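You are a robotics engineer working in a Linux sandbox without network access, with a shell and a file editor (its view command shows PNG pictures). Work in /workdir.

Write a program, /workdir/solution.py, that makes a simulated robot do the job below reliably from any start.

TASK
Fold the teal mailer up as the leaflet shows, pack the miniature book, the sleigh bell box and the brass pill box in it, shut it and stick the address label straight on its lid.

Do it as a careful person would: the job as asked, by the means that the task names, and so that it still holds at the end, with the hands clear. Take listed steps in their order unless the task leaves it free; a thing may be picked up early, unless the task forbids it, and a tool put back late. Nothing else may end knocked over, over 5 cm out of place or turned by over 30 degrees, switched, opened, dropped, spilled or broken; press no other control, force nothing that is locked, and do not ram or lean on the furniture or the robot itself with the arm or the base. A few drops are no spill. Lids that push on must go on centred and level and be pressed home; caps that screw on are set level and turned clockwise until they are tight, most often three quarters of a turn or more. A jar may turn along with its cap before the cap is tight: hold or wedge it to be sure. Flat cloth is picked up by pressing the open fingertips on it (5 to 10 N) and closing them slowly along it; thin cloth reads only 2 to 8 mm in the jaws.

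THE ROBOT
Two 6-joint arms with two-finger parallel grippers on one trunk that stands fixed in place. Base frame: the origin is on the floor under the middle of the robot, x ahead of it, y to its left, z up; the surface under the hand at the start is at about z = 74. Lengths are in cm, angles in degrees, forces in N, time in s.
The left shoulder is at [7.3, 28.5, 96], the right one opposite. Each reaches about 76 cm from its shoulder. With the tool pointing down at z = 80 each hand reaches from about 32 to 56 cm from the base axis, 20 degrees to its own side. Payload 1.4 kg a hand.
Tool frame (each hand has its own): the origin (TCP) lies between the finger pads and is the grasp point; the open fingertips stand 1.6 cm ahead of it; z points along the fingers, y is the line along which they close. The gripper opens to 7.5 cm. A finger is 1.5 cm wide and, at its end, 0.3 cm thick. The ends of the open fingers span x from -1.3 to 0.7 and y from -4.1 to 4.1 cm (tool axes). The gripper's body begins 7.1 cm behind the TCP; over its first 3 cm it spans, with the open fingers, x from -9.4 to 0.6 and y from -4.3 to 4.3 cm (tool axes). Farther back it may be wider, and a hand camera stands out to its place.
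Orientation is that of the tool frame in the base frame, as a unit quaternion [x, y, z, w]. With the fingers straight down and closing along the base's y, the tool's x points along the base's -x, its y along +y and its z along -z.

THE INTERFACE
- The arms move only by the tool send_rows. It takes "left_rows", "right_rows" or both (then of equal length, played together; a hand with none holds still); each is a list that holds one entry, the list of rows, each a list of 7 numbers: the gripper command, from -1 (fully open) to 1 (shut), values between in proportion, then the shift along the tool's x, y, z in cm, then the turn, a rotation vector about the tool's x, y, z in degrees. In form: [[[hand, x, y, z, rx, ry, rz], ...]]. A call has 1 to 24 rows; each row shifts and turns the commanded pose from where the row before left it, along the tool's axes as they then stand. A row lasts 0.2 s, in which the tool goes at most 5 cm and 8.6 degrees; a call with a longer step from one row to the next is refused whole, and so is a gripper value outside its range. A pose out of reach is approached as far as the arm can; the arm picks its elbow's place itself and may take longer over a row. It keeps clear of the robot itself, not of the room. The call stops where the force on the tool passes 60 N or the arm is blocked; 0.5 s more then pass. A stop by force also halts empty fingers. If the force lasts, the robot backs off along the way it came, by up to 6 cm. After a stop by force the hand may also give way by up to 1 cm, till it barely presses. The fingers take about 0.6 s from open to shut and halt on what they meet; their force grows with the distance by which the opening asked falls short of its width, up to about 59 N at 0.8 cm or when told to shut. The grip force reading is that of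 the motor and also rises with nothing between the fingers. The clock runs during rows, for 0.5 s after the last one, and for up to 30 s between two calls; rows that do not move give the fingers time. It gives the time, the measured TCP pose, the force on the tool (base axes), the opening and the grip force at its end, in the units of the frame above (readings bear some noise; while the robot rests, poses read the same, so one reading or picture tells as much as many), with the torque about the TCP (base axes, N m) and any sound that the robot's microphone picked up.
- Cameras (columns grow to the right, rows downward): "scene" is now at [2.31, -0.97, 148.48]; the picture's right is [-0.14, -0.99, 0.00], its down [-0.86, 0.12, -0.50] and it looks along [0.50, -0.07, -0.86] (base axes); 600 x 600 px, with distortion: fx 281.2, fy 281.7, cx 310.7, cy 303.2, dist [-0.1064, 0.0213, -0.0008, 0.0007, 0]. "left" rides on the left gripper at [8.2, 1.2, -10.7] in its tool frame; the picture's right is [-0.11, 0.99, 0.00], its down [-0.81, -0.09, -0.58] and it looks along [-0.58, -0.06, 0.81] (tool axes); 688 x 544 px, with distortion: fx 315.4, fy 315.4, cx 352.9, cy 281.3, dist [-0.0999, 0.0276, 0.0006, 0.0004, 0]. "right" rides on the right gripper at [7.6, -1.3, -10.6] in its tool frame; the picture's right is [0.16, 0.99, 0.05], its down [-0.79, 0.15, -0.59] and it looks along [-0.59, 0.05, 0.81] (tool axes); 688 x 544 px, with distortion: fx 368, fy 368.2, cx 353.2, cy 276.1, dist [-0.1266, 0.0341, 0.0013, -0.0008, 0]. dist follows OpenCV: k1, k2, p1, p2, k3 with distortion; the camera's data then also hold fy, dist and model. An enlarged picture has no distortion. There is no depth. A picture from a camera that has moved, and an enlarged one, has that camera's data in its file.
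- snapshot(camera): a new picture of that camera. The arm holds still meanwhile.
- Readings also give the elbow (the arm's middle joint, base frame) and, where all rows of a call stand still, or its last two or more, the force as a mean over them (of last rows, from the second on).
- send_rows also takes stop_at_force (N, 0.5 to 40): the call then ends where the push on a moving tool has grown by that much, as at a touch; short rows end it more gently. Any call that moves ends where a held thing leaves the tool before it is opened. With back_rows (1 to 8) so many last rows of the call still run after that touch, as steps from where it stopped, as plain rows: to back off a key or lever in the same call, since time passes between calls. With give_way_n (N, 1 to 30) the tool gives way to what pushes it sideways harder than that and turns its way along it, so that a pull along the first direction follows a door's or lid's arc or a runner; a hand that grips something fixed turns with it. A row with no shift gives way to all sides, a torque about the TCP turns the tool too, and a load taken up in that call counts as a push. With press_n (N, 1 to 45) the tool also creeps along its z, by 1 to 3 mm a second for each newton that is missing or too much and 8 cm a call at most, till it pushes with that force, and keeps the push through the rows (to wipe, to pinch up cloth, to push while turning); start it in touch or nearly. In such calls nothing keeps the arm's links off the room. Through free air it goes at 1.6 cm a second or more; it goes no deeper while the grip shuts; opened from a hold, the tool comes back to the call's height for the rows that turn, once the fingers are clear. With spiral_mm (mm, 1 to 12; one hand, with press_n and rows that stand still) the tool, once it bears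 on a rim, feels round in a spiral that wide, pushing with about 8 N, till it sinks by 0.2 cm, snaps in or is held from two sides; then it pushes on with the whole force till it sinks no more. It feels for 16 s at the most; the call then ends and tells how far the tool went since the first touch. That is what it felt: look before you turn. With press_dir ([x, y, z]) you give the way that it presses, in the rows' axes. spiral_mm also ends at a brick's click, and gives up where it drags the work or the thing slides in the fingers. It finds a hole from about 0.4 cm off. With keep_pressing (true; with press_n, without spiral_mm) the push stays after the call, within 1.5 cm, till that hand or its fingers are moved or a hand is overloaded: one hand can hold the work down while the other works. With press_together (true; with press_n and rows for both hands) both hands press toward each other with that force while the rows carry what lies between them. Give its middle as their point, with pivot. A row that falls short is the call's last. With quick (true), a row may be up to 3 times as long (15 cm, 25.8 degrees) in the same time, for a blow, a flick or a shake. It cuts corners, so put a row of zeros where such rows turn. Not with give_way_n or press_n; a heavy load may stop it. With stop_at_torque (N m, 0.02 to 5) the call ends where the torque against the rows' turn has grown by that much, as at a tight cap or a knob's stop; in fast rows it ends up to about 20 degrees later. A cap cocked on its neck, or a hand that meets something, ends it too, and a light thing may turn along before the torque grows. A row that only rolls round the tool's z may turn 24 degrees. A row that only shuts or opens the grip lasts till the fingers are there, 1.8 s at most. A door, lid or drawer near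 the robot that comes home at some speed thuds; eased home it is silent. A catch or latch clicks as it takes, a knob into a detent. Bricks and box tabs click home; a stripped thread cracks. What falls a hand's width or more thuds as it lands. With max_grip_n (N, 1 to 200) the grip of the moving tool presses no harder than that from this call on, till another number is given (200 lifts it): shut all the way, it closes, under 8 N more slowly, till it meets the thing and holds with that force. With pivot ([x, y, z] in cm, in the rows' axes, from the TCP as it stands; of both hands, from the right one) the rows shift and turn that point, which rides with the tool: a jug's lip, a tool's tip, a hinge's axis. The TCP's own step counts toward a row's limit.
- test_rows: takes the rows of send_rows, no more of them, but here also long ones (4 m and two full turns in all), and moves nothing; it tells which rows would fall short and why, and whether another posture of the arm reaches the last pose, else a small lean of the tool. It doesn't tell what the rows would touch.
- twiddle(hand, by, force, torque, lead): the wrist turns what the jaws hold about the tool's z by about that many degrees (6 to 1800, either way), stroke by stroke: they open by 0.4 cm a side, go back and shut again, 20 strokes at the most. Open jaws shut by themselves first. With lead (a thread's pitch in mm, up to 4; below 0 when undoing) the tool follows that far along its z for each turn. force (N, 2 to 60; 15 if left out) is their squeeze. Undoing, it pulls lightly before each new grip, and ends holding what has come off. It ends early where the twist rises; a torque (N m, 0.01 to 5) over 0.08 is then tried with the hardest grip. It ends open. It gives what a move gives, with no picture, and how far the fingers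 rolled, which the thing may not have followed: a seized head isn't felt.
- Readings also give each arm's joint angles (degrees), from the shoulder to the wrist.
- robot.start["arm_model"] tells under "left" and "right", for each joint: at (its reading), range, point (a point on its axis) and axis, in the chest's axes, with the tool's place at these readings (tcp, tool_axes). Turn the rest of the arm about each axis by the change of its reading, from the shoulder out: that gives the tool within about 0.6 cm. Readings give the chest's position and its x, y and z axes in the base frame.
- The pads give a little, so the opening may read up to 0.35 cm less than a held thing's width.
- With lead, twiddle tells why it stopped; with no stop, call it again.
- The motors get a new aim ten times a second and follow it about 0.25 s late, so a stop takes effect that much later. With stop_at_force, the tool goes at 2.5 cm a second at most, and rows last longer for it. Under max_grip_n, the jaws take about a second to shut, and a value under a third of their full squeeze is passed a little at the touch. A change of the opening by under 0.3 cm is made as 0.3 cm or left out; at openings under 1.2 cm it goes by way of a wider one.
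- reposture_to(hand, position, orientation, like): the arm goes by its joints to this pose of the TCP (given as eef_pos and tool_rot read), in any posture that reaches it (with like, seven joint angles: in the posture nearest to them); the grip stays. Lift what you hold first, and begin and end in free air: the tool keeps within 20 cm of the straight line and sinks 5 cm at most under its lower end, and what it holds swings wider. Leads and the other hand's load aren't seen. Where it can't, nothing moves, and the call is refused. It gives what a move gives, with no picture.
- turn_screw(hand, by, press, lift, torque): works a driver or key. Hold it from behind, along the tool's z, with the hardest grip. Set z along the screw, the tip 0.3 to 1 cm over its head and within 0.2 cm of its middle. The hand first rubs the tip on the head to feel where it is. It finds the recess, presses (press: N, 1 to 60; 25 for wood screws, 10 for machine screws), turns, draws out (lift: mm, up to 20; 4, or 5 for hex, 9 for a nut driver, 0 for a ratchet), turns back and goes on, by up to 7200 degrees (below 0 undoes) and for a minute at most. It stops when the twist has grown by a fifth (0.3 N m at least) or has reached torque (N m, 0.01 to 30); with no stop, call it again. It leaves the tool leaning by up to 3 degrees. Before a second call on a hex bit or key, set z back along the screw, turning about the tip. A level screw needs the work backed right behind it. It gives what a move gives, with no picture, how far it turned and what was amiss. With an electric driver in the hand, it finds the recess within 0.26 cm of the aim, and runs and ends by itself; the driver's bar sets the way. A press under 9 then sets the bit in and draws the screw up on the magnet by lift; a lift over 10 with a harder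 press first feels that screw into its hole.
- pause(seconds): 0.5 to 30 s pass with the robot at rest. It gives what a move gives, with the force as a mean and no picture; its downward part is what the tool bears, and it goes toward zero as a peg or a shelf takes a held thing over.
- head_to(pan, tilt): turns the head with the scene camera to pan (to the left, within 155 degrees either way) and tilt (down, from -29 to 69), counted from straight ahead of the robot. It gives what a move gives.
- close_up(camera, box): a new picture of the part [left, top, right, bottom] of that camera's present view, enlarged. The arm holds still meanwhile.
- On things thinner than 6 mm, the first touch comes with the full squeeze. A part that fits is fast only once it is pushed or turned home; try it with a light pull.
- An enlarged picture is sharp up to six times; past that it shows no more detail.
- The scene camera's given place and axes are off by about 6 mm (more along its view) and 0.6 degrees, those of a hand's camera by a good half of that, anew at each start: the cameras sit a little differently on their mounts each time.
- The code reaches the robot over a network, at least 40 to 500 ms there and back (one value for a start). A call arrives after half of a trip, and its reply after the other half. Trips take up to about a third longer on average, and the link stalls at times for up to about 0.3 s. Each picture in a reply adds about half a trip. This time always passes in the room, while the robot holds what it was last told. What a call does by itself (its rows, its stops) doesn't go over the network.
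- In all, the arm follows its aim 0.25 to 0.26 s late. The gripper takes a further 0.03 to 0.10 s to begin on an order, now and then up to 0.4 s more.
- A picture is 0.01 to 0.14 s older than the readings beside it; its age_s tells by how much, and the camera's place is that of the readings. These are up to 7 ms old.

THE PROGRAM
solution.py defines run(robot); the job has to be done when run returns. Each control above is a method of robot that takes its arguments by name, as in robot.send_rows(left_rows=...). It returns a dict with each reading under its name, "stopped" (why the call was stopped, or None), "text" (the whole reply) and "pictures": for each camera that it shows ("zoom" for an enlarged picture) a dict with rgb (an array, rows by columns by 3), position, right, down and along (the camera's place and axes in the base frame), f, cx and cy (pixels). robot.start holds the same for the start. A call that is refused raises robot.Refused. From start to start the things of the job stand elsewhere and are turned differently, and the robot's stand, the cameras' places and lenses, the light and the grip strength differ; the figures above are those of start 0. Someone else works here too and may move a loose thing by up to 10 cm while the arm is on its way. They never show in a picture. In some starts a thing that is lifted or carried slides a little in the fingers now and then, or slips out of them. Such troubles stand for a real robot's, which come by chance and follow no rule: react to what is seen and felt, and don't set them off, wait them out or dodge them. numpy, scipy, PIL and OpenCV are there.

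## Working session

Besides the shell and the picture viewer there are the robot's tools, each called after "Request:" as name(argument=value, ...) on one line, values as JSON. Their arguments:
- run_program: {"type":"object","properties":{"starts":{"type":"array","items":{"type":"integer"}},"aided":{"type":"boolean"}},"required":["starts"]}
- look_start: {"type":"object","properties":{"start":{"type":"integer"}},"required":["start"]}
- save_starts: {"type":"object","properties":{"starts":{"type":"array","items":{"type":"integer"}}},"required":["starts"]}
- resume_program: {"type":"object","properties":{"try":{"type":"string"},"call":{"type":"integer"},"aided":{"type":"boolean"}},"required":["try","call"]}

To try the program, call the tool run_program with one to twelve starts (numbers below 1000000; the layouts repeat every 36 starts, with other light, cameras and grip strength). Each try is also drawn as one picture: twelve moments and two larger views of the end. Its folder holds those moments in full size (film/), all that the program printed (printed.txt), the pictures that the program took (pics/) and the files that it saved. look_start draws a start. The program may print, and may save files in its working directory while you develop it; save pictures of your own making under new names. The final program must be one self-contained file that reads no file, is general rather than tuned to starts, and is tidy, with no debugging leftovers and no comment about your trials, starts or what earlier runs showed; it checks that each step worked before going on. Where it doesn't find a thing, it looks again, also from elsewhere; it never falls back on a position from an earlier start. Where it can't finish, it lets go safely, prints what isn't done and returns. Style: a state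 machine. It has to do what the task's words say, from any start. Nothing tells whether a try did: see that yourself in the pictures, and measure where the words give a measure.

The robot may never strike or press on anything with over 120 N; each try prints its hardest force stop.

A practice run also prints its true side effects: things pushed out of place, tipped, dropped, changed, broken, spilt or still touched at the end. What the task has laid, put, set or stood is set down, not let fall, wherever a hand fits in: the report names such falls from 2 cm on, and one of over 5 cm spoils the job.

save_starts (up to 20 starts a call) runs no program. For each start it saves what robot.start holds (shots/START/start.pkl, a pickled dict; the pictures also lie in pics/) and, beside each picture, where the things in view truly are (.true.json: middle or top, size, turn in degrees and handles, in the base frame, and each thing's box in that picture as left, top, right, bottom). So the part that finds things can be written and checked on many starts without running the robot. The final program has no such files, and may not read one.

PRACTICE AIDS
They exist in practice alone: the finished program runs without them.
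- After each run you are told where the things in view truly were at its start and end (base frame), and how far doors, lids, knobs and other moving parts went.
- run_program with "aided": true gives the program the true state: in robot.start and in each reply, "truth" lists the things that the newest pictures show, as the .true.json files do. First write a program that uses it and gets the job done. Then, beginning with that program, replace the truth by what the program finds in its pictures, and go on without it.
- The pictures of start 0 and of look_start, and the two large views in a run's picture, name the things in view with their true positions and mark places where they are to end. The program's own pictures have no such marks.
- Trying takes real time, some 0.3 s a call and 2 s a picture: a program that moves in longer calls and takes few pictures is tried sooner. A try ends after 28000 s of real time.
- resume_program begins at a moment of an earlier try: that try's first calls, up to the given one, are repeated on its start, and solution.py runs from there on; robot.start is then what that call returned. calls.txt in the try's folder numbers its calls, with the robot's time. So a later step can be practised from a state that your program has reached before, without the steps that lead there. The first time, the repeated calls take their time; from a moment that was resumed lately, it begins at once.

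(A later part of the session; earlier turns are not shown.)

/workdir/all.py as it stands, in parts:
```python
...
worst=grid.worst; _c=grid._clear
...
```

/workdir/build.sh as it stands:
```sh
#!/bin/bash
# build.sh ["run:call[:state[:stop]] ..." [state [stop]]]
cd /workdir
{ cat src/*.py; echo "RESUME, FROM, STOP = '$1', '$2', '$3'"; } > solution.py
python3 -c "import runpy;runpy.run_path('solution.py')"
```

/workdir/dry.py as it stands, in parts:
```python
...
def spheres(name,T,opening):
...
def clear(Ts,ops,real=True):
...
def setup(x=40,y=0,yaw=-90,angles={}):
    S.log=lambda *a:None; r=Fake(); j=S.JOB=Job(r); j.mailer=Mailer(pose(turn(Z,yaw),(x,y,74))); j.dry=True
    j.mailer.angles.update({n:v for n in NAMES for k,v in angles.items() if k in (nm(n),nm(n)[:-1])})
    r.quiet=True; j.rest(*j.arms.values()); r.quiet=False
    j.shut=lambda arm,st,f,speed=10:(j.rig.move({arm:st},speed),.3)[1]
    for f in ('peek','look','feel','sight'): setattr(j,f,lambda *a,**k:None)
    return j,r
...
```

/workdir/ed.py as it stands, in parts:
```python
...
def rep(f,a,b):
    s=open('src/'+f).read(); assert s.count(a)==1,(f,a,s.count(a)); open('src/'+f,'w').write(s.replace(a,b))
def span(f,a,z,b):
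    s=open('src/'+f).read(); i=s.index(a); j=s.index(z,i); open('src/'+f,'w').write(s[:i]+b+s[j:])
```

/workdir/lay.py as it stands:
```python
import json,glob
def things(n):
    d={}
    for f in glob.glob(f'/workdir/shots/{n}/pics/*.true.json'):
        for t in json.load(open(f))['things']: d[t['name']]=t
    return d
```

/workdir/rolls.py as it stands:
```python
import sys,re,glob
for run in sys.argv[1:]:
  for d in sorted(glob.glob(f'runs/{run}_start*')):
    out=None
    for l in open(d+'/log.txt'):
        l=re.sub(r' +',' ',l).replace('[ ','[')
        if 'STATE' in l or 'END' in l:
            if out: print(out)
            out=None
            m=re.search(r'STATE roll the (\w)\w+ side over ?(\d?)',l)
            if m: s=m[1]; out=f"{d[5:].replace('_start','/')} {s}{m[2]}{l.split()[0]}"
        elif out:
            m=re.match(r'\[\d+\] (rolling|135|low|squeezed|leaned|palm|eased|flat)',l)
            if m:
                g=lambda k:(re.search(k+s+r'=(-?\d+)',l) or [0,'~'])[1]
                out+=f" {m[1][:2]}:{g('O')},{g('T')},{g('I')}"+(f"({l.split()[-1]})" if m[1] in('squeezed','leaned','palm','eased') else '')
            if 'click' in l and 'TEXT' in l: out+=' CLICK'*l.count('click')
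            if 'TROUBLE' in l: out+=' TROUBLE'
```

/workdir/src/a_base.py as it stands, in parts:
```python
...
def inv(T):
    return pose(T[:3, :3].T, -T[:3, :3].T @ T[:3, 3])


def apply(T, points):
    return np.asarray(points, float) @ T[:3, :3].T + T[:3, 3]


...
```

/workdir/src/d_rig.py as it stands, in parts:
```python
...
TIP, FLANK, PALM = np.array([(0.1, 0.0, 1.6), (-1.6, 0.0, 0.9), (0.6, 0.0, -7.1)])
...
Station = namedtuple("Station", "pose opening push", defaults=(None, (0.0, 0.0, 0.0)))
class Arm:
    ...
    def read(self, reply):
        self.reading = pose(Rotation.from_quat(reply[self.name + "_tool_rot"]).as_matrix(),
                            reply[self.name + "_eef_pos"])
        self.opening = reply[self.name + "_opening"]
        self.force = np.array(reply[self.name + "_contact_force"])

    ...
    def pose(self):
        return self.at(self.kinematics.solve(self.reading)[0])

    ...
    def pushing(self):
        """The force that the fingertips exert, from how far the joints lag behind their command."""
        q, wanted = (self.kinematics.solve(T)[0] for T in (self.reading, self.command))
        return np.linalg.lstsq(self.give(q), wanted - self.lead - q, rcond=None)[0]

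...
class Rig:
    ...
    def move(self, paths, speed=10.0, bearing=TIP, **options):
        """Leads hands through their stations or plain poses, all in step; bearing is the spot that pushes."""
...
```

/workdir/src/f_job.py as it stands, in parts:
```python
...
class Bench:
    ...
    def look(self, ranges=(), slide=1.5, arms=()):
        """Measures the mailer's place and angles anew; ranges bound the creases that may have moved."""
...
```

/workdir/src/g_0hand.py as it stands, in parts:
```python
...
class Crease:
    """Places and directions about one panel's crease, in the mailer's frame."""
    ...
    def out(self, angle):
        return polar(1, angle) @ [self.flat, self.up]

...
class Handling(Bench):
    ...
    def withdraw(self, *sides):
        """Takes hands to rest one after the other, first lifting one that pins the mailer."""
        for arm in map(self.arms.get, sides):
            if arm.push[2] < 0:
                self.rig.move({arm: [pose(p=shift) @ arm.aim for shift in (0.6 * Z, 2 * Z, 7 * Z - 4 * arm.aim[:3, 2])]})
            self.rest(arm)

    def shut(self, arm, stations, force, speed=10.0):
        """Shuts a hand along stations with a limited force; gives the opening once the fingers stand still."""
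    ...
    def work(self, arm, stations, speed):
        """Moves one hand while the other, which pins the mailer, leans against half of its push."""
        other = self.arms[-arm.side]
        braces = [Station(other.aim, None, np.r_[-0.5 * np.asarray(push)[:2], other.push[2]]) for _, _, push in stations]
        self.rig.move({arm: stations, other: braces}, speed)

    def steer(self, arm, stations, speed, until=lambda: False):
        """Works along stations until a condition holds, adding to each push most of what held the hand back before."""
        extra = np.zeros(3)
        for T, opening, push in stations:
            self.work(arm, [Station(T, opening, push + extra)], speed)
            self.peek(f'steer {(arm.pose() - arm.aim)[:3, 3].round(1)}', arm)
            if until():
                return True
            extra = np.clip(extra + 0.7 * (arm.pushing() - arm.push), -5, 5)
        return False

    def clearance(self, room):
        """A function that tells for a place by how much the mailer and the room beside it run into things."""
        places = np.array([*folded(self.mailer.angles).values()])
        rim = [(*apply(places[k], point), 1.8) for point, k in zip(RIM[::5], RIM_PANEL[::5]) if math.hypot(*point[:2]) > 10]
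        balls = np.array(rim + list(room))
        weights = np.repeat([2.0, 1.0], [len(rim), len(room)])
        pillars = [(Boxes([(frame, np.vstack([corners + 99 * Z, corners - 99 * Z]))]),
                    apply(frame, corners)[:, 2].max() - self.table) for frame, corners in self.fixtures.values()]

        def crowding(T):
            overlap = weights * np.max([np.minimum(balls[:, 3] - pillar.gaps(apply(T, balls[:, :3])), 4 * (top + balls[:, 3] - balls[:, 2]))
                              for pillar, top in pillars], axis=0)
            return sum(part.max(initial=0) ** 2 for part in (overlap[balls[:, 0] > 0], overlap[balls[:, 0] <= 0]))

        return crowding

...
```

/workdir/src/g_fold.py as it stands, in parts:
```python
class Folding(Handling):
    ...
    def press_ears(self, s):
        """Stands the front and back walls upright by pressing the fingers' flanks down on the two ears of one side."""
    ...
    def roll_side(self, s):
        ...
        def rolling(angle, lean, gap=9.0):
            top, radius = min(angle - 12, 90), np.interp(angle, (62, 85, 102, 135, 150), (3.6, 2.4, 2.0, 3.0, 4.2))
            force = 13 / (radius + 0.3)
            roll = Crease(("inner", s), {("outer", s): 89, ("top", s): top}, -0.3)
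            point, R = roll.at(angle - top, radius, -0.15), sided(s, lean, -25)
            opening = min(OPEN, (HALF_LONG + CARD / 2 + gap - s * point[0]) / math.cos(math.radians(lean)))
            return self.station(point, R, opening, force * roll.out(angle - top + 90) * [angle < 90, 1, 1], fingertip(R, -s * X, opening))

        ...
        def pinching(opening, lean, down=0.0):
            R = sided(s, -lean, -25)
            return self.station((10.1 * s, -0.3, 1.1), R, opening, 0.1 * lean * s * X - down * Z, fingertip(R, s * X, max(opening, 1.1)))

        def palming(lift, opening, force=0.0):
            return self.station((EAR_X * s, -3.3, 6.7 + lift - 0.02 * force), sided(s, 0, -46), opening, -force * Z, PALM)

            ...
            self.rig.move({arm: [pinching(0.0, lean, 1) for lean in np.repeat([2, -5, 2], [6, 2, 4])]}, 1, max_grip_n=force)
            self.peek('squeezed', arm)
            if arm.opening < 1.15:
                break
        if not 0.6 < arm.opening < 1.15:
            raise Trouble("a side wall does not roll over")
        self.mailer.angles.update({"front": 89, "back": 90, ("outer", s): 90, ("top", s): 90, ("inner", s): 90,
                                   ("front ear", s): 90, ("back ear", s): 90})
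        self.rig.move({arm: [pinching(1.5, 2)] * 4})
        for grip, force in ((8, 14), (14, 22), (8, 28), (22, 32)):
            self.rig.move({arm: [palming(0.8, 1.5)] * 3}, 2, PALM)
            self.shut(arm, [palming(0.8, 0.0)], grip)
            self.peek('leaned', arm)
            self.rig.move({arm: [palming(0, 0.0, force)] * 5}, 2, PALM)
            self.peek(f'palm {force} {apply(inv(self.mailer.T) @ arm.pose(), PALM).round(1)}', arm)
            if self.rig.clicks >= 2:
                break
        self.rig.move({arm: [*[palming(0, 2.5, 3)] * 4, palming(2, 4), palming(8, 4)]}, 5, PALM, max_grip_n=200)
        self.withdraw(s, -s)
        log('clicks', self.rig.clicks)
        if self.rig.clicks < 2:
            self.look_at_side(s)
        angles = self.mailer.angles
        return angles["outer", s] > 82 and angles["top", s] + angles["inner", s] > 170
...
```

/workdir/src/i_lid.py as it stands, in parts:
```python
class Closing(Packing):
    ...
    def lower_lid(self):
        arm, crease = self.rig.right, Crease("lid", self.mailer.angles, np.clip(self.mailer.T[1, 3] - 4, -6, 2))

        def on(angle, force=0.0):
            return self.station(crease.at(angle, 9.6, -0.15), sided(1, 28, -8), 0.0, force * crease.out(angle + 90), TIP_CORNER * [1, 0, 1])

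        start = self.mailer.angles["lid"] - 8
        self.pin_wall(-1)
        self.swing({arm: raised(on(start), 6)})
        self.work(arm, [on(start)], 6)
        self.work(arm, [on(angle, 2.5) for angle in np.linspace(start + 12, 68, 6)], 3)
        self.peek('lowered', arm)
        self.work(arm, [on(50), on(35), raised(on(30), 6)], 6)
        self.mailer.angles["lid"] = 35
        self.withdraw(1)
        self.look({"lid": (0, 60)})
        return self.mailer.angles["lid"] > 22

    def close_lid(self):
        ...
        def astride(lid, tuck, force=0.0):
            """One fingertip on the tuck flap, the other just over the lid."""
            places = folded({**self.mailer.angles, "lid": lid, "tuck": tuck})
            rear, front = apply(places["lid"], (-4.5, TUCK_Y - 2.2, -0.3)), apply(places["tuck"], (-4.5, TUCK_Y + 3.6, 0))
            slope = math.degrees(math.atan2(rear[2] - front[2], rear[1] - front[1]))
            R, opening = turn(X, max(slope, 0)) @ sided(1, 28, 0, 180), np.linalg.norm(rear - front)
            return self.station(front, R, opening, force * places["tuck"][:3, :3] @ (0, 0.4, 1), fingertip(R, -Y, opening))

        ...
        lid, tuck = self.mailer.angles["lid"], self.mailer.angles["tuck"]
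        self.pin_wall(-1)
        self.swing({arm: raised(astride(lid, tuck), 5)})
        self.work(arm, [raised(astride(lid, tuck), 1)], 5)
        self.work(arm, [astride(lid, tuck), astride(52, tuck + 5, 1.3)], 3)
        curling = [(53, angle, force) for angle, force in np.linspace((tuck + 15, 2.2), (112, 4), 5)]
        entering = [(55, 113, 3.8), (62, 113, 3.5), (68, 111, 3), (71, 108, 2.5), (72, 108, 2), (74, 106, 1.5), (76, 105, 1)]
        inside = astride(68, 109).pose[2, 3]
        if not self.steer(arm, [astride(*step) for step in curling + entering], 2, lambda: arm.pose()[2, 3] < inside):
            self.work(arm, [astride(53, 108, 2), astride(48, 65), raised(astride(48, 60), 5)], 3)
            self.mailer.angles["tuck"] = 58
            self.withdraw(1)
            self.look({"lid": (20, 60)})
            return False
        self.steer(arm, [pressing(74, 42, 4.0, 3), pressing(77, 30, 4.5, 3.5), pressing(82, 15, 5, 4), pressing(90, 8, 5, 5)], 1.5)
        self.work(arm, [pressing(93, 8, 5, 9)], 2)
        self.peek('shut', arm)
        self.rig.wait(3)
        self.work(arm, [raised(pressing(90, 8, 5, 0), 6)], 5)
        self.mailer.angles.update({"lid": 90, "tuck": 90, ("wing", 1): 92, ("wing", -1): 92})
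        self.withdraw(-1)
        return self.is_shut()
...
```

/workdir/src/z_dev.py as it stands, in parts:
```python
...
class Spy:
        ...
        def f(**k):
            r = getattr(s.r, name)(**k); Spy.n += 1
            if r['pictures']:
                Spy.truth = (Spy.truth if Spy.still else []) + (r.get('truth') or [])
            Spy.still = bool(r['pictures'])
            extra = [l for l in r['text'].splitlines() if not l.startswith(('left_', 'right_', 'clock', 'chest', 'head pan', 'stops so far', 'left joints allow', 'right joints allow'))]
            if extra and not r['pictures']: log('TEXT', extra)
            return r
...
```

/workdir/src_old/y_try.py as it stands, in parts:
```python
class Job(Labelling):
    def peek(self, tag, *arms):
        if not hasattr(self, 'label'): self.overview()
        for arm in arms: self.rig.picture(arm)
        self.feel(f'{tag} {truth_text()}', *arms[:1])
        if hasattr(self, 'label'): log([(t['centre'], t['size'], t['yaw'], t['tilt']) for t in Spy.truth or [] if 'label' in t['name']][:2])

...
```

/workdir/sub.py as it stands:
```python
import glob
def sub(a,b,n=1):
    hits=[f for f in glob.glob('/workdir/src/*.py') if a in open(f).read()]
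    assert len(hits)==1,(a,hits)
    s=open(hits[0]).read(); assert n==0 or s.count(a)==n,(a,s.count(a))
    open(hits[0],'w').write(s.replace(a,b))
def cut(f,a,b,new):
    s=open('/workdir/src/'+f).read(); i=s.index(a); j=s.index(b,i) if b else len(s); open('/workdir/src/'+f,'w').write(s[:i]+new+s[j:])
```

```bash
cd /workdir && for d in runs/116_*; do echo -n "${d#runs/116_start}: "; grep -E "^\[[0-9]+\] (squeezed|leaned|palm)|click, click" $d/log.txt | sed -E 's/.*TEXT.*/C/; s/^\[[0-9]+\] (..).* ([0-9.]+)$/\1\2/' | head -26 | tr '\n' ' '; echo; done; python3 rolls.py 116 | cut -c1-200 | head -40
```

```text
12: sq2.37 sq1.63 sq1.06 le0.85 pa0.87 le0.87 pa0.87 le0.9 pa0.92 le0.85 pa0.85 sq0.85 le0.85 pa0.85 le0.87 pa0.87 le0.92 pa0.92 le0.87 pa0.87 sq0.85 le0.85 pa0.85 le0.85 pa0.85 le0.85 
14: sq1.94 sq0.87 le0.92 C pa0.92 sq1.89 sq0.87 le0.87 pa0.87 le0.87 pa0.87 le0.88 C pa0.88 
17: sq0.87 C le0.9 pa0.9 C sq0.9 le0.93 pa0.93 
18: sq0.88 le0.9 pa0.9 le0.88 C pa0.88 sq0.86 le0.94 C pa0.94 
22: sq0.89 le0.99 pa0.99 le0.89 pa0.89 le0.92 C pa0.92 sq1.29 sq0.86 le0.89 pa0.89 C le0.89 pa0.89 
23: sq0.89 le0.89 pa0.89 le0.89 pa0.89 le0.89 pa0.93 C le0.89 pa0.89 sq0.89 le0.93 C pa0.93 
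24: sq0.88 le0.92 C pa0.92 sq0.88 le0.88 pa0.88 le0.88 pa0.88 le0.88 pa0.88 le0.86 pa0.86 sq0.88 le0.86 pa0.86 le0.86 pa0.86 le0.9 C pa0.92 
26: sq0.98 le1.06 pa1.03 le0.96 pa0.94 le1.03 pa1.06 le0.94 pa0.91 sq0.89 le0.91 pa0.91 le0.89 pa0.89 C le0.94 pa0.94 sq2.69 sq1.73 sq1.08 le0.79 pa0.84 le0.79 pa0.79 le0.77 pa0.79 
4: sq0.88 le0.95 C pa0.95 sq0.9 le1.31 pa1.29 le0.88 pa0.9 le0.94 C pa0.97 
46: 
61: sq0.87 le0.87 pa0.87 le0.87 pa0.87 le0.91 C pa0.91 sq0.87 le0.91 C pa0.91 
8: 
116/12 r[311] ro:76,32,~ 13:84,16,105 lo:84,38,~ sq:~,4,135(2.37) sq:~,9,142(1.63) sq:~,39,130(1.06) le:~,58,122(0.85) pa:~,60,120(0.87) le:~,58,121(0.87) pa:~,60,120(0.87) le:~,59,120(0.9) pa:~,67,11
116/12 r1[376] ro:~,29,81 13:~,42,106 lo:~,45,112 sq:~,60,120(0.85) le:~,58,121(0.85) pa:~,60,120(0.85) le:~,58,121(0.87) pa:~,60,119(0.87) le:~,60,120(0.92) pa:~,75,105(0.92) le:~,63,117(0.87) pa:~,6
116/12 r2[438] ro:~,35,81 13:~,47,103 lo:~,50,109 sq:~,60,120(0.85) le:~,59,120(0.85) pa:~,60,119(0.85) le:~,60,120(0.85) pa:~,60,119(0.85) le:~,61,119(0.85) pa:~,61,118(0.85) le:~,61,118(0.85) pa:~,6
116/12 r3[498] ro:~,35,81 13:~,47,104 lo:~,50,108 sq:~,60,120(0.85) le:~,59,120(0.85) pa:~,60,120(0.85) le:~,60,120(0.85) pa:~,61,119(0.85) le:~,62,118(0.9) pa:~,74,106(0.92) le:~,65,115(0.85) pa:~,66
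116/14 r[352] ro:83,~,11 13:~,81,28 lo:~,98,57 sq:~,74,~(1.94) sq:~,71,109(0.87) le:~,80,101(0.92) CLICK CLICK pa:~,~,~(0.92)
116/14 l[421] ro:80,~,15 13:~,74,41 lo:~,98,59 sq:~,74,96(1.89) sq:~,71,109(0.87) le:~,70,110(0.87) pa:~,72,108(0.87) le:~,72,108(0.87) pa:~,74,106(0.87) le:~,79,102(0.88) CLICK CLICK pa:~,82,98(0.88)
116/17 r[307] ro:82,~,18 13:~,77,31 lo:~,98,59 sq:~,78,102(0.87) CLICK CLICK le:~,81,100(0.9) pa:~,81,100(0.9)
116/17 l[375] ro:77,~,25 13:~,65,57 lo:~,98,57 CLICK CLICK sq:~,80,101(0.9) le:~,81,100(0.93) pa:~,82,98(0.93)
116/18 r[334] ro:78,~,23 13:~,39,82 lo:~,~,72 sq:~,75,105(0.88) le:~,76,104(0.9) pa:~,78,102(0.9) le:~,78,102(0.88) CLICK CLICK pa:~,80,101(0.88)
116/18 l[408] ro:77,66,51 13:~,69,75 lo:~,77,79 sq:~,66,114(0.86) le:~,69,111(0.94) CLICK CLICK pa:~,~,~(0.94)
116/22 r[335] ro:83,~,10 13:~,~,42 lo:~,98,57 sq:~,70,110(0.89) le:~,69,109(0.99) pa:~,69,110(0.99) le:~,70,110(0.89) pa:~,75,106(0.89) le:~,79,101(0.92) CLICK CLICK pa:~,~,~(0.92)
116/22 l[415] ro:83,~,9 13:~,98,37 lo:~,98,58 sq:~,69,109(1.29) sq:~,71,109(0.86) le:~,70,110(0.89) pa:~,76,104(0.89) CLICK CLICK le:~,80,100(0.89) pa:~,82,99(0.89)
116/23 r[325] ro:80,53,63 13:~,41,108 lo:~,47,107 sq:~,60,120(0.89) le:~,60,120(0.89) pa:~,60,119(0.89) le:~,59,120(0.89) pa:~,61,119(0.89) le:~,60,120(0.89) pa:~,80,100(0.93) CLICK CLICK le:~,79,101(
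116/23 l[413] ro:74,28,~ 13:~,20,98 lo:~,74,~ sq:~,70,110(0.89) le:~,72,109(0.93) CLICK CLICK pa:~,80,100(0.93)
116/24 r[299] ro:76,71,41 13:~,65,82 lo:~,72,~ sq:~,72,108(0.88) le:~,74,106(0.92) CLICK CLICK pa:~,80,100(0.92)
116/24 l[367] ro:74,37,82 13:~,12,108 lo:~,62,~ sq:~,69,111(0.88) le:~,70,110(0.88) pa:~,70,110(0.88) le:~,70,110(0.88) pa:~,71,109(0.88) le:~,70,110(0.88) pa:~,70,110(0.88) le:~,69,111(0.86) pa:~,70,
116/24 l1[421] ro:~,38,65 13:~,61,~ lo:~,64,~ sq:~,69,111(0.88) le:~,69,111(0.86) pa:~,70,110(0.86) le:~,69,111(0.86) pa:~,70,110(0.86) le:~,70,110(0.9) CLICK CLICK pa:~,80,100(0.92)
116/26 r[331] ro:71,79,32 13:~,34,~ lo:~,42,79 sq:~,69,111(0.98) le:~,69,111(1.06) pa:~,68,112(1.03) le:~,70,110(0.96) pa:~,69,111(0.94) le:~,71,109(1.03) pa:~,71,109(1.06) le:~,70,110(0.94) pa:~,71,1
116/26 r1[392] TROUBLE
116/26 r2[422] TROUBLE
116/26 r3[435] ro:~,75,104 13:~,76,103 lo:~,76,103 sq:~,75,106(0.89) le:~,75,105(0.91) pa:~,76,104(0.91) le:~,77,103(0.89) pa:~,79,102(0.89) CLICK CLICK le:~,81,99(0.94) pa:~,~,~(0.94)
116/26 l[508] ro:67,97,9 13:79,~,21 lo:84,~,15 sq:85,~,9(2.69) sq:~,97,~(1.73) sq:~,98,-3(1.08) le:~,98,6(0.79) pa:~,98,7(0.84) le:~,98,7(0.79) pa:~,98,7(0.79) le:~,98,7(0.77) pa:~,98,7(0.79) le:~,98,
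116/26 l1[574] ro:~,74,11 13:~,98,17 lo:~,99,22 sq:~,~,69(1.32) sq:~,78,~(1.15) sq:~,75,105(0.86) CLICK CLICK le:~,82,99(0.98) pa:~,82,99(1.01)
116/4 r[299] ro:80,64,51 13:~,66,81 lo:~,71,~ sq:~,67,113(0.88) le:~,69,111(0.95) CLICK CLICK pa:~,80,100(0.95)
116/4 l[365] ro:75,42,77 13:~,62,82 lo:~,74,83 sq:~,69,111(0.9) le:~,69,107(1.31) pa:~,69,107(1.29) le:~,68,112(0.88) pa:~,71,109(0.9) le:~,79,101(0.94) CLICK CLICK pa:~,~,~(0.97)
116/61 r[315] ro:82,65,46 13:~,50,98 lo:~,52,103 sq:~,61,119(0.87) le:~,68,112(0.87) pa:~,69,111(0.87) le:~,66,114(0.87) pa:~,67,113(0.87) le:~,67,113(0.91) CLICK CLICK pa:~,81,100(0.91)
116/61 l[395] ro:74,50,68 13:~,70,78 lo:~,76,80 sq:~,68,112(0.87) le:~,69,111(0.91) CLICK CLICK pa:~,80,100(0.91)
```

```bash
cd /workdir && cat all.py; cat dry.py | head -70
```

```text
"""all.py layouts [first last] : kinematic run of the whole chain on the true layouts"""
from dry import *
import dry,grid
from lay import things
worst=grid.worst; _c=grid._clear
def clear3(Ts,ops,real=True):
    r=_c(Ts,ops,real)
    if real:
        for n in HANDS:
            a,t=spheres(n,Ts[n],ops[n])
            for k,b in S.JOB.fixtures.items():
                d=Boxes([b]).gaps(a[:,:3])-a[:,3]
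                if d.min()<r.get('fix',(99,))[0]: r['fix']=(d.min(),n[0]+t[d.argmin()]+'/'+k)
    return r
grid._clear=clear3
def world(n):
    T=things(n); M=T['teal mailer']; dz=74-(M['centre'][2]-.15)
    P=lambda t,z=None:pose(turn(Z,t['yaw']),(*t['centre'][:2],t['centre'][2]+dz if z is None else z))
    j,r=setup(*M['centre'][:2],M['yaw']); r.quiet=True
    s=pickle.load(open(f'shots/{n}/start.pkl','rb')); p=Picture(s['pictures']['scene']); z=74-dz
    for h in HANDS: p.hide(Arm(s,h).solids())
    if 'address label' in T: j.label=P(T['address label'])
    else: j.label=pose(p=dz*Z)@match_label(p,pose(p=(42,28,z+7.5)),36,.4,range(-180,1,10))[0]
    j.fixtures['feeder']=j.label,np.vstack([FEEDER,LABEL])
    if 'order tray' in T: t=T['order tray']; j.fixtures['tray']=P(t,74),block(*[(-a/2,a/2) for a in t['size'][:2]],(0,2.4))
    C,m=find_carton(p,pose(p=(64,34,z)))
    if m>.45: j.fixtures['carton']=pose(p=dz*Z)@C,CARTON
    for a in j.arms.values(): a.pushing=lambda a=a:a.push
    j.is_shut=lambda:(j.swing({j.rig.right: j.station((13.5,-2,5),sided(1,45,0,180),OPEN)}),j.withdraw(1))
    j.find_label=lambda p:True; j.rig.picture=lambda *a,**k:None
    return j,r
def peel(j):
    arm=j.rig.left; at=partial(j.on_label,j.label); j.plan_pinch([j.mailer.T]); j.swing({arm:at(-6,3,4.)})
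    j.rig.move({arm:[at(-5,-1.8,4.),at(-3.2,-1.8,4.),at(-2.4,.3,4.),at(-1.8,.35),at(-4,9)]}); j.label_on_lid=lambda:j.mailer.T@ON_LID
W,E,R1,B=grid.W,grid.E,grid.R1,grid.B
AFTER={'crease the':dict(front=22),'raise the front':dict(front=82),"lid's wing":dict(Wr=27),'back wall':dict(W,Wr=5),'right ears':dict(FEr=92,BEr=92),'left ears in':dict(E,front=82,back=81),'right side up':dict(Or=40),'left side up':dict(Ol=40),'right side over':R1,'left side over':B,'right wing':dict(Wr=95),'left wing':dict(Wl=95),'tuck':dict(tuck=51),'lower':dict(lid=35)}
if __name__=='__main__':
  for n in eval(sys.argv[1]):
    j,r=world(n); st_=j.states(); out=[]; goals=[]
    for k,(name,state) in enumerate(st_.items()):
        if k<4: continue
        worst.clear(); e=''
        moving=any(w in name for w in('ready','square','room','turn the'))
        if moving or len(sys.argv)<3 or any(w in name for w in sys.argv[2].split(',')):
          try:
            if name=='pack the book': grid.stow(j)
            elif name.startswith('peel'): peel(j)
            elif not name.startswith('pack'): state.action()
          except Trouble as t:
            e=f'X{[f.lineno for f in traceback.extract_tb(t.__traceback__) if f.name not in("move","follow","swing","work","both")][-1]} '+str(t)[4]+str(t)[str(t).find('['):-1].replace('.','').replace('  ',' ')+' '
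            w=dict(worst); j.rest(*j.arms.values()); worst.clear(); worst.update(w)
        e+=' '.join(f'{k}={v[0]:.1f}({v[1] if k!="joint" else v[1][0]}:{v[2]})' for k,v in worst.items() if v[0]<{'joint':0,'card':-.2 if name not in('lower the lid','shut the lid') else -2,'table':.3,'hh':2 if name!='shut the lid' else 1,'chest':2.2,'fix':.3 if 'peel' not in name else -.8}[k])
        if e: out.append(f'   {name[-16:]}: {e}')
        for key,a in AFTER.items():
            if key in name and not moving: j.mailer.angles.update({m:v for m in NAMES for k,v in a.items() if k in (nm(m),nm(m)[:-1])})
        if moving: goals.append(f'({j.mailer.T[0,3]:.0f},{j.mailer.T[1,3]:.0f},{rotvec(j.mailer.T)[2]:.0f})')
    print(n,*goals); print('\n'.join(out),end='\n'*bool(out),flush=True)
"""dry.py state[,state..] [x y yaw] [angles-dict] : kinematic dry run with clearances"""
import sys,pickle,numpy as np,traceback,types
from scipy.spatial.distance import cdist
S=types.ModuleType('S'); sys.modules['S']=S; exec(compile(open('/workdir/solution.py').read(),'solution.py','exec'),S.__dict__)
from S import *
st=pickle.load(open('/workdir/shots/15/start.pkl','rb'))
KIN={n:Kinematics(st,n) for n in HANDS}
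def line(a,b,r,n): return [[*p,r] for p in np.linspace(a,b,n)]
def spheres(name,T,opening):
    out=[];tags=[]
    def add(tag,l): out.extend(l); tags.extend([tag]*len(l))
    for s in (-1,1):
        for d,w,t in ((.15,1.0,.25),(.8,1.6,.3),(1.6,2.2,.4),(2.3,2.8,.5),(3,3.4,.65),(4,4.5,1.0),(5,6,1.4),(6,8.5,1.8)):
            add('fing',line((.62-t/2,s*(opening+t)/2,1.6-d),(.62-w+t/2,s*(opening+t)/2,1.6-d),t/2,int(w)+1))
        add('carr',line((-.5,s*(opening/2+1),-6),(-8.3,s*(opening/2+1),-6),1.1,6))
    for y in (-3,-1,1,3): add('body',line((-.7,y,-8.2),(-8.1,y,-8.2),1.3,5))
    add('motor',line((-4.4,0,-11),(-4.4,0,-16.6),3,4))
    cy=1.3 if name=='left' else -1.3
    add('stalk',line((-1,0,-11.5),(7,cy,-13),.9,6)); add('cam',[[8.8,cy,-11.7,1.9]])
    a=np.array(out); a[:,:3]=apply(T,a[:,:3]); out=list(a)
    q,_=KIN[name].solve(T); _,P,A=KIN[name].chain(q)
    add('j5',line(P[4],P[4]-A[4]*4.5,3,3)); add('neck',line(P[3],P[4]-A[4]*4,3,3)); add('fore',line(P[2],P[3],3.5,10)); add('upper',line(P[1]+.4*(P[2]-P[1]),P[2],3.5,6))
    return np.array(out),np.array(tags)
def clear(Ts,ops,real=True):
    sp={n:spheres(n,Ts[n],ops[n]) for n in HANDS}; (a,ta),(b,tb)=sp['left'],sp['right']
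    D=cdist(a[:,:3],b[:,:3])-a[:,3:]-b[:,3]; i,j=np.unravel_index(D.argmin(),D.shape); r={'hh':(D[i,j],ta[i]+'/'+tb[j])}
    c=np.vstack([a,b]); t=np.r_[np.char.add('L',ta),np.char.add('R',tb)]
    d=np.linalg.norm(c[:,:3]-np.clip(c[:,:3],[-12,-42,79],[15,42,84]),axis=1)-c[:,3]; r['chest']=(d.min(),t[d.argmin()])
    nf=np.array([x[1:]!='fing' for x in t])
    r['joint']=min((KIN[n].solve(Ts[n])[1],n[0]+str(KIN[n].solve(Ts[n])[0].round().astype(int))) for n in HANDS)
    if not real: return r
    d=np.where(nf,c[:,2]-c[:,3]-74,99); r['table']=(d.min(),t[d.argmin()])
    best=(99,'')
    m=S.JOB.mailer
    for name,P in zip(NAMES,m.places()):
        p=apply(inv(P),c[:,:3]); o=np.array(PANELS[name][3],np.float32)
        near=np.flatnonzero(nf&(abs(p[:,2]-.15)<c[:,3]+2))
        for k in near:
            d=np.hypot(max(0,-cv2.pointPolygonTest(o,(float(p[k,0]),float(p[k,1])),True)),p[k,2]-.15)-c[k,3]
            if d<best[0]: best=(d,t[k]+'/'+nm(name))
    r['card']=best
    return r
AIMS={n:[] for n in HANDS}; _row=Rig.row
def row(arm,*a):
    r=_row(arm,*a); AIMS[arm.name].append(arm.aim); return r
Rig.row=staticmethod(row)
class Fake:
    Refused=ValueError
    def __init__(s):
        s.start=st; s.T={n:pose(Rotation.from_quat(st[n+'_tool_rot']).as_matrix(),st[n+'_eef_pos']) for n in HANDS}; s.o={n:7.5 for n in HANDS}; s.t=0; s.quiet=False
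    def reply(s):
        r={'text':'','stopped':None,'pictures':{},'clock':s.t}
        for n in HANDS:
            arm=getattr(S.JOB.rig,n); T=arm.aim
            r.update({n+'_eef_pos':T[:3,3],n+'_tool_rot':Rotation.from_matrix(T[:3,:3]).as_quat(),n+'_opening':max(s.o[n],.25),n+'_contact_force':[0,0,0],n+'_gripper_force':0})
        return r
    def reposture_to(s,**k): return s.reply()
    def pause(s,seconds): s.t+=seconds; return s.reply()
    def send_rows(s,left_rows=None,right_rows=None,**k):
        rows={n:r[0] for n,r in (('left',left_rows),('right',right_rows)) if r}; worst={}; N=len(next(iter(rows.values())))
        for i in range(N):
            for n in rows:
                r=rows[n][i]; s.T[n]=s.T[n]@pose(turn(r[4:],1),r[1:4]); s.o[n]=(1-r[0])*3.75
            if (N-1-i)%2==0:
              real={n:AIMS[n][i-N] if n in rows else getattr(S.JOB.rig,n).aim for n in HANDS}
              for k,v in [*clear(real,s.o).items(),*[(k,(v[0],'cmd '+v[1])) for k,v in clear(s.T,s.o,False).items()]]: worst[k]=min(worst.get(k,v),v)
        s.t+=N*.2+.7
        fr=[f for f in traceback.extract_stack() if f.filename=='solution.py' and f.name not in('move','follow','swing')]
        bad=' '.join(f'{k}={v[0]:.1f}({v[1]})' for k,v in worst.items() if v[0]<{'joint':8,'card':.3,'table':1}.get(k,2.5))
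        if bad and not s.quiet: print('>'.join(f'{f.name}:{f.lineno}' for f in fr),bad)
```

```bash
cd /workdir && sed -n 70,100p dry.py; cat > e.py <<'E'
from ed import *
rep('g_fold','''        self.rig.move({arm: [pinching(1.5, 2)] * 4})
        for grip, force in ((8, 14), (14, 22), (8, 28), (22, 32)):
            self.rig.move({arm: [palming(0.8, 1.5)] * 3}, 2, PALM)
            self.shut(arm, [palming(0.8, 0.0)], grip)
            self.peek('leaned', arm)
            self.rig.move({arm: [palming(0, 0.0, force)] * 5}, 2, PALM)
            self.peek(f'palm {force} {apply(inv(self.mailer.T) @ arm.pose(), PALM).round(1)}', arm)
''','''        self.rig.move({arm: [pinching(1.5, 2)] * 4})
        # The fingers hold the tabs over their slots without clamping the wall, and the palm presses them home.
        for opening in (0.88, 0.95, 0.8, 1.02, 0.7):
            self.rig.move({arm: [palming(0.8, 1.5)] * 3 + [palming(0.8, opening)] * 4}, 2, PALM)
            self.peek(f'leaned {opening}', arm)
            self.rig.move({arm: [palming(0, opening, 27)] * 4}, 2, PALM)
            self.peek(f'palm {apply(inv(self.mailer.T) @ arm.pose(), PALM).round(1)}', arm)
''')
rep('g_fold','''            force = 13 / (radius + 0.3)
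            roll = Crease(("inner", s), {("outer", s): 89, ("top", s): top}, -0.3)
''','''            roll = Crease(("inner", s), {("outer", s): 89, ("top", s): top}, -0.3)
            push = 13 / (radius + 0.3) * roll.out(angle - top + 90) * [angle < 90, 1, 1] - (gap < 1) * 2.0 * s * X
''')
rep('g_fold','''opening, force * roll.out(angle - top + 90) * [angle < 90, 1, 1], fingertip''','''opening, push, fingertip''')
rep('i_lid','''        if not self.steer(arm, [astride(*step) for step in curling + entering], 2, lambda: arm.pose()[2, 3] < inside):
''','''        self.steer(arm, [astride(*step) for step in curling + entering], 2, inside)
        if arm.pose()[2, 3] > inside + 1.2 + 0.3 * self.attempt:
''')
rep('i_lid','''            self.mailer.angles["tuck"] = 58
            self.withdraw(1)
            self.look({"lid": (20, 60)})
''','''            self.mailer.angles.update({"lid": 36, "tuck": 62})
            self.withdraw(1)
            self.look()
''')
rep('i_lid','''self.look({"lid": (0, 60)})''','''self.look({"lid": (0, 38)})''')
span('g_0hand','    def steer(','    def clearance(','''    def steer(self, arm, stations, speed, lowest=0.0):
        """Works along stations down to a height, adding to each push most of what held the hand back before."""
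        extra = np.zeros(3)
        for T, opening, push in stations:
            self.work(arm, [Station(T, opening, push + extra)], speed)
            self.peek(f'steer {(arm.pose() - arm.aim)[:3, 3].round(1)}', arm)
            if arm.pose()[2, 3] < lowest:
                break
            extra = np.clip(extra + 0.7 * (arm.pushing() - arm.push), -5, 5)

''')
E
cat ed.py; python3 e.py && ./build.sh; grep -n "def steer" -A12 src/g_0hand.py
```

```text
        if bad and not s.quiet: print('>'.join(f'{f.name}:{f.lineno}' for f in fr),bad)
        return s.reply()
def setup(x=40,y=0,yaw=-90,angles={}):
    S.log=lambda *a:None; r=Fake(); j=S.JOB=Job(r); j.mailer=Mailer(pose(turn(Z,yaw),(x,y,74))); j.dry=True
    j.mailer.angles.update({n:v for n in NAMES for k,v in angles.items() if k in (nm(n),nm(n)[:-1])})
    r.quiet=True; j.rest(*j.arms.values()); r.quiet=False
    j.shut=lambda arm,st,f,speed=10:(j.rig.move({arm:st},speed),.3)[1]
    for f in ('peek','look','feel','sight'): setattr(j,f,lambda *a,**k:None)
    return j,r
if __name__=='__main__':
    a=sys.argv; j,r=setup(*map(float,a[2:5]),angles=eval('dict('+a[5]+')') if len(a)>5 else {})
    for s in a[1].split(','):
        print('--',s)
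        try: eval('j.'+s+('' if '(' in s else '()'))
        except Trouble as e: print([f.lineno for f in traceback.extract_tb(e.__traceback__)][2:-1],e)
    print('time',round(r.t))
from sub import sub,cut
import re
def rep(f,a,b):
    s=open('src/'+f).read(); assert s.count(a)==1,(f,a,s.count(a)); open('src/'+f,'w').write(s.replace(a,b))
def span(f,a,z,b):
    s=open('src/'+f).read(); i=s.index(a); j=s.index(z,i); open('src/'+f,'w').write(s[:i]+b+s[j:])
104:    def steer(self, arm, stations, speed, until=lambda: False):
105-        """Works along stations until a condition holds, adding to each push most of what held the hand back before."""
106-        extra = np.zeros(3)
107-        for T, opening, push in stations:
108-            self.work(arm, [Station(T, opening, push + extra)], speed)
109-            self.peek(f'steer {(arm.pose() - arm.aim)[:3, 3].round(1)}', arm)
110-            if until():
111-                return True
112-            extra = np.clip(extra + 0.7 * (arm.pushing() - arm.push), -5, 5)
113-        return False
114-
115-    def clearance(self, room):
116-        """A function that tells for a place by how much the mailer and the room beside it run into things."""Traceback (most recent call last):
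  File "/workdir/e.py", line 2, in <module>
    rep('g_fold','''        self.rig.move({arm: [pinching(1.5, 2)] * 4})
    ~~~^^^^^^^^^^^^^^^^^^^^^^^^^^^^^^^^^^^^^^^^^^^^^^^^^^^^^^^^^^^^^^^^^
            for grip, force in ((8, 14), (14, 22), (8, 28), (22, 32)):
            ^^^^^^^^^^^^^^^^^^^^^^^^^^^^^^^^^^^^^^^^^^^^^^^^^^^^^^^^^^
    ...<11 lines>...
                self.peek(f'palm {apply(inv(self.mailer.T) @ arm.pose(), PALM).round(1)}', arm)
                ^^^^^^^^^^^^^^^^^^^^^^^^^^^^^^^^^^^^^^^^^^^^^^^^^^^^^^^^^^^^^^^^^^^^^^^^^^^^^^^
    ''')
    ^^^^
  File "/workdir/ed.py", line 4, in rep
    s=open('src/'+f).read(); assert s.count(a)==1,(f,a,s.count(a)); open('src/'+f,'w').write(s.replace(a,b))
      ~~~~^^^^^^^^^^
FileNotFoundError: [Errno 2] No such file or directory: 'src/g_fold'
```

```bash
cd /workdir && cat > ed.py <<'E'
def P(f): return 'src/'+f+('' if f.endswith('.py') else '.py')
def rep(f,a,b):
    s=open(P(f)).read(); assert s.count(a)==1,(f,a[:80],s.count(a)); open(P(f),'w').write(s.replace(a,b))
def span(f,a,z,b):
    s=open(P(f)).read(); i=s.index(a); j=s.index(z,i); open(P(f),'w').write(s[:i]+b+s[j:])
E
python3 e.py 2>&1 | tail -2 && ./build.sh
python3 - <<'E'
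s=open('/workdir/all.py').read()
s=s.replace("    j.find_label=lambda","    j.look=lambda ranges=(),slide=0,arms=():j.mailer.angles.update(front=88,back=88) if len(arms)==2 else None\n    j.find_label=lambda")
s=s.replace("        worst.clear(); e=''\n","        worst.clear(); e=''; r.least=.9 if 'side over' in name else .25\n")
open('/workdir/all.py','w').write(s)
s=open('/workdir/dry.py').read()
s=s.replace("max(s.o[n],.25)","max(s.o[n],getattr(s,'least',.25))").replace("r={'text':'',","r={'text':'click'*2*(getattr(s,'least',0)>.5),")
open('/workdir/dry.py','w').write(s)
E
(time python3 all.py "range(0,18)" "ears,side,back wall" > a0.txt 2>&1 & python3 all.py "range(18,36)" "ears,side,back wall" > a1.txt 2>&1; wait) 2>&1 | grep real; cat a0.txt a1.txt | cut -c1-200
```

```text
real	4m42.885s
0 (43,-3,-90) (43,-3,-90) (43,-9,-90) (43,-7,-90) (43,-7,-90) (42,6,-90)
   box to the label: card=-1.3(Rbody/lid:1252)
1 (40,-8,-90) (40,-3,-90) (40,-10,-90) (40,-4,-90) (40,-4,-90) (42,6,-90)
   box to the label: card=-1.3(Rbody/lid:1252)
2 (40,-2,-90) (40,-4,-90) (40,-11,-90) (40,-4,-90) (40,-4,-90) (42,6,-90)
   box to the label: card=-1.3(Rbody/lid:1252)
3 (40,-3,-90) (40,-2,-90) (40,-7,-90) (40,-7,-90) (40,-7,-90) (42,6,-90)
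   box to the label: card=-1.3(Rbody/lid:1252)
4 (43,2,-87) (44,4,-87) (43,-8,-90) (43,-1,-87) (43,-9,-90) (42,6,-103)
   box to the label: card=-1.3(Rbody/lid:1252)
5 (42,5,-90) (42,5,-90) (42,0,-90) (42,0,-90) (42,0,-90) (42,6,-103)
   box to the label: card=-1.3(Rmotor/tuck:1252)
6 (40,6,-90) (40,8,-90) (40,1,-90) (40,4,-90) (40,4,-90) (40,4,-90)
7 (40,-2,-90) (40,-2,-90) (40,-6,-90) (40,-6,-90) (40,-6,-90) (42,6,-90)
   box to the label: card=-1.3(Rbody/lid:1252)
8 (40,2,-90) (40,2,-90) (40,-5,-90) (40,-5,-90) (40,-5,-90) (42,6,-90)
   box to the label: card=-1.3(Rbody/lid:1252)
9 (40,13,-90) (40,13,-90) (40,3,-90) (40,11,-90) (40,5,-90) (40,5,-90)
10 (40,-8,-90) (40,-6,-90) (40,-18,-90) (40,-7,-90) (40,-7,-90) (42,6,-90)
   box to the label: card=-1.3(Rbody/lid:1252)
11 (40,5,-90) (40,5,-90) (40,3,-90) (40,3,-90) (40,3,-90) (42,6,-103)
   box to the label: card=-0.8(Lcarr/Wl:1252)
12 (43,-3,-90) (43,-3,-90) (43,-15,-90) (43,-7,-90) (43,-7,-90) (42,6,-90)
   box to the label: card=-1.3(Rbody/lid:1252)
13 (40,5,-90) (40,5,-90) (40,3,-90) (40,3,-90) (40,3,-90) (42,6,-90)
   box to the label: card=-1.1(Rcarr/Wr:1252)
14 (40,5,-90) (40,5,-90) (40,3,-90) (40,3,-90) (40,3,-90) (42,6,-103)
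   box to the label: card=-0.8(Lcarr/Wl:1252)
15 (42,-0,-90) (43,-3,-90) (43,-6,-90) (43,-4,-90) (43,-4,-90) (42,6,-90)
   box to the label: card=-1.3(Rbody/lid:1252)
16 (40,-7,-90) (40,-5,-90) (40,-19,-90) (40,-7,-90) (40,-7,-90) (42,6,-90)
   box to the label: card=-1.3(Rbody/lid:1252)
17 (43,3,-90) (43,3,-90) (43,-2,-90) (43,-2,-90) (43,-2,-90) (42,6,-90)
   box to the label: card=-1.3(Rbody/lid:1252)
18 (43,10,-90) (43,10,-90) (43,3,-90) (43,7,-90) (43,5,-90) (43,5,-90)
19 (42,1,-90) (42,3,-90) (42,-9,-90) (42,-3,-90) (42,-3,-90) (42,6,-103)
   box to the label: card=-2.4(Rmotor/tuck:1252)
20 (43,1,-90) (43,0,-90) (43,-8,-90) (43,-5,-90) (43,-5,-90) (42,6,-103)
   box to the label: card=-1.3(Rbody/lid:1252)
21 (43,-1,-90) (43,-1,-90) (43,-11,-90) (43,-3,-90) (43,-3,-90) (42,6,-90)
   he right side up: fix=-0.1(rfing/tray:1498)
   box to the label: card=-1.3(Rbody/lid:1252)
22 (41,1,-90) (41,-3,-90) (41,-3,-90) (41,-3,-90) (41,-3,-90) (42,6,-103)
   box to the label: card=-2.4(Rmotor/tuck:1252)
23 (40,5,-90) (40,5,-90) (40,3,-90) (40,3,-90) (40,3,-90) (42,6,-90)
   box to the label: card=-1.1(Rcarr/Wr:1252)
24 (40,3,-90) (40,5,-90) (40,1,-90) (40,1,-90) (40,1,-90) (42,6,-103)
   box to the label: card=-1.0(Rbody/lid:1252)
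25 (40,3,-90) (40,3,-90) (40,1,-90) (40,1,-90) (40,1,-90) (42,6,-90)
   box to the label: card=-1.1(Rcarr/lid:1252)
26 (40,-3,-90) (40,-3,-90) (40,-5,-90) (40,-5,-90) (40,-5,-90) (42,6,-90)
   box to the label: card=-1.3(Rbody/lid:1252)
27 (40,-8,-90) (40,-6,-90) (40,-15,-90) (40,-7,-90) (40,-7,-90) (42,6,-90)
   the left ears in: chest=2.0(Rcam:1464)
   box to the label: card=-1.3(Rbody/lid:1252) fix=0.0(lfing/feeder:1252)
28 (43,-3,-90) (43,-3,-90) (43,-6,-90) (43,-6,-90) (43,-6,-90) (42,6,-90)
   box to the label: card=-1.3(Rbody/lid:1252)
29 (40,-0,-90) (40,-0,-90) (40,-7,-90) (40,-5,-90) (40,-5,-90) (42,6,-90)
   box to the label: card=-1.3(Rbody/lid:1252)
30 (44,13,-90) (43,15,-90) (43,3,-90) (43,10,-90) (43,5,-90) (43,5,-90)
31 (40,16,-90) (40,16,-90) (40,3,-90) (40,14,-90) (40,5,-90) (40,5,-90)
32 (40,2,-90) (40,2,-90) (40,-7,-90) (40,-7,-90) (40,-7,-90) (42,6,-90)
   box to the label: card=-1.3(Rbody/lid:1252)
33 (40,-3,-90) (40,-1,-90) (40,-9,-90) (40,-6,-90) (40,-6,-90) (42,6,-90)
   box to the label: card=-1.3(Rbody/lid:1252)
34 (40,-12,-90) (40,-12,-90) (40,-23,-90) (40,-7,-90) (40,-7,-90) (42,0,-103)
   box to the label: card=-1.3(Rbody/lid:1252)
35 (40,4,-90) (40,4,-90) (40,-3,-90) (40,0,-90) (40,0,-90) (42,6,-103)
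   box to the label: card=-1.2(Rmotor/tuck:1252)
```

```bash
cd /workdir && for s in 26 8 61; do echo == $s; grep -E "goal|'tray'|\] label|STATE (fold the (right|left) ears|make room|set the)" runs/116_start$s/log.txt | head -14 | sed 's/array//g' | cut -c1-190; done
```

```text
== 26
[8] {'tray': (([ 41. , -42.2]), 10), 'carton': (([60.1, 25.2]), -155)} 0.7 [(40.1, -42.6, 75.5, -171.0, 0)]
[8] label [32.2 37.4 81.5] -90.0 0.73 [(31.7, 37.3, 82.4, -88.0, 0)]
[76] goal [39.5 -3. ] -90.0
[201] STATE fold the right ears in 
[203] goal [41.83 -5.  ] -90.0
[236] STATE fold the left ears in 
[238] goal [42.25  6.01] -81.0
[272] STATE fold the left ears in 1
[274] goal [43.    6.28] -81.0
[302] STATE make room for the right side 
[303] goal [43.   1.2] -90.0
[388] STATE make room for the right side 
[389] goal [43.    3.13] -90.0
[409] STATE make room for the right side 
== 8
[8] {'tray': (([ 48.1, -35.7]), 45), 'carton': (([66.2, 24.4]), -20)} 0.58 [(47.8, -35.5, 74.3, -132.0, 0)]
[8] label [35.17 36.54 82.08] -74.0 0.65 [(34.5, 36.9, 81.3, -72.0, 0)]
[76] goal [39.5   2.39] -90.0
[198] STATE fold the right ears in 
[200] goal [40.5   1.84] -90.0
[234] STATE fold the left ears in 
[236] goal [40.5   2.04] -84.0
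[260] STATE fold the left ears in 1
[262] goal [40.53  2.65] -84.0
[277] STATE fold the left ears in 2
[279] goal [40.58  2.67] -84.0
[294] STATE fold the left ears in 3
[296] goal [40.64  2.72] -84.0
== 61
[8] {'tray': (([ 41.4, -33.6]), 15), 'carton': (([54.9, 36.2]), -170)} 0.73 [(41.4, -33.1, 73.8, -166.0, 0)]
[8] label [26.17 41.51 81.8 ] -66.0 0.71 [(25.4, 41.8, 80.7, -66.0, 0)]
[76] goal [39.5   4.38] -90.0
[214] STATE fold the right ears in 
[216] goal [40.5   4.25] -90.0
[250] STATE fold the left ears in 
[252] goal [40.64  3.56] -99.0
[286] STATE make room for the right side 
[287] goal [40.8   6.82] -87.0
[364] STATE set the left ears again 
[366] STATE make room for the left side 
[367] goal [40.79 -8.  ] -90.0
[426] STATE make room for packing 
[427] goal [41.53  0.  ] -93.0
```

```bash
cd /workdir && cat > t.py <<'E'
from dry import *
import dry
for y in (7,0):
    j,r=setup(40.5,y,-90,dict(front=82,back=81,FE=92,BE=92,Or=40)); r.quiet=True
    j.look=lambda *a,**k:j.mailer.angles.update(front=88,back=88)
    j.press_ears(-1)
    a,t=spheres('left',j.rig.left.aim,7)
    p=apply(inv(j.mailer.T),a[:,:3])
    for tag in ('carr','body','motor','j5','neck','fore'):
        q=p[t==tag]; print(y,tag,q[[0,-1]].round(0).tolist(),a[t==tag][0,3])
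E
python3 t.py; grep -n "^CARTON\|^FEEDER" -A1 src/e_vision.py
```

```text
7 carr [[-14.0, 4.0, 11.0], [-19.0, -4.0, 5.0]] 1.1
7 body [[-15.0, 3.0, 12.0], [-20.0, -3.0, 7.0]] 1.3
7 motor [[-20.0, 0.0, 12.0], [-24.0, 0.0, 16.0]] 3.0
7 j5 [[-24.0, 0.0, 16.0], [-24.0, 5.0, 16.0]] 3.0
7 neck [[-24.0, 0.0, 23.0], [-24.0, 4.0, 16.0]] 3.0
7 fore [[-23.0, -16.0, 43.0], [-24.0, 0.0, 23.0]] 3.5
0 carr [[-14.0, 4.0, 11.0], [-19.0, -4.0, 5.0]] 1.1
0 body [[-15.0, 3.0, 12.0], [-20.0, -3.0, 7.0]] 1.3
0 motor [[-20.0, 0.0, 12.0], [-24.0, 0.0, 16.0]] 3.0
0 j5 [[-24.0, 0.0, 16.0], [-23.0, 4.0, 17.0]] 3.0
0 neck [[-24.0, -1.0, 23.0], [-23.0, 4.0, 16.0]] 3.0
0 fore [[-27.0, -17.0, 43.0], [-24.0, -1.0, 23.0]] 3.5
324:FEEDER = block((-6, 6), (-2.2, 9.6), (-FEEDER_HIGH, 0))
325-TRAY = block((-6.8, 6.8), (-11.6, 11.6), (0, 1.2))
326:CARTON = np.vstack([block((-8.4, 8.4), (-6.4, 6.4), (0,)), block((-8.8, 8.8), (-6.8, 6.8), (12.2,))])
327-
```

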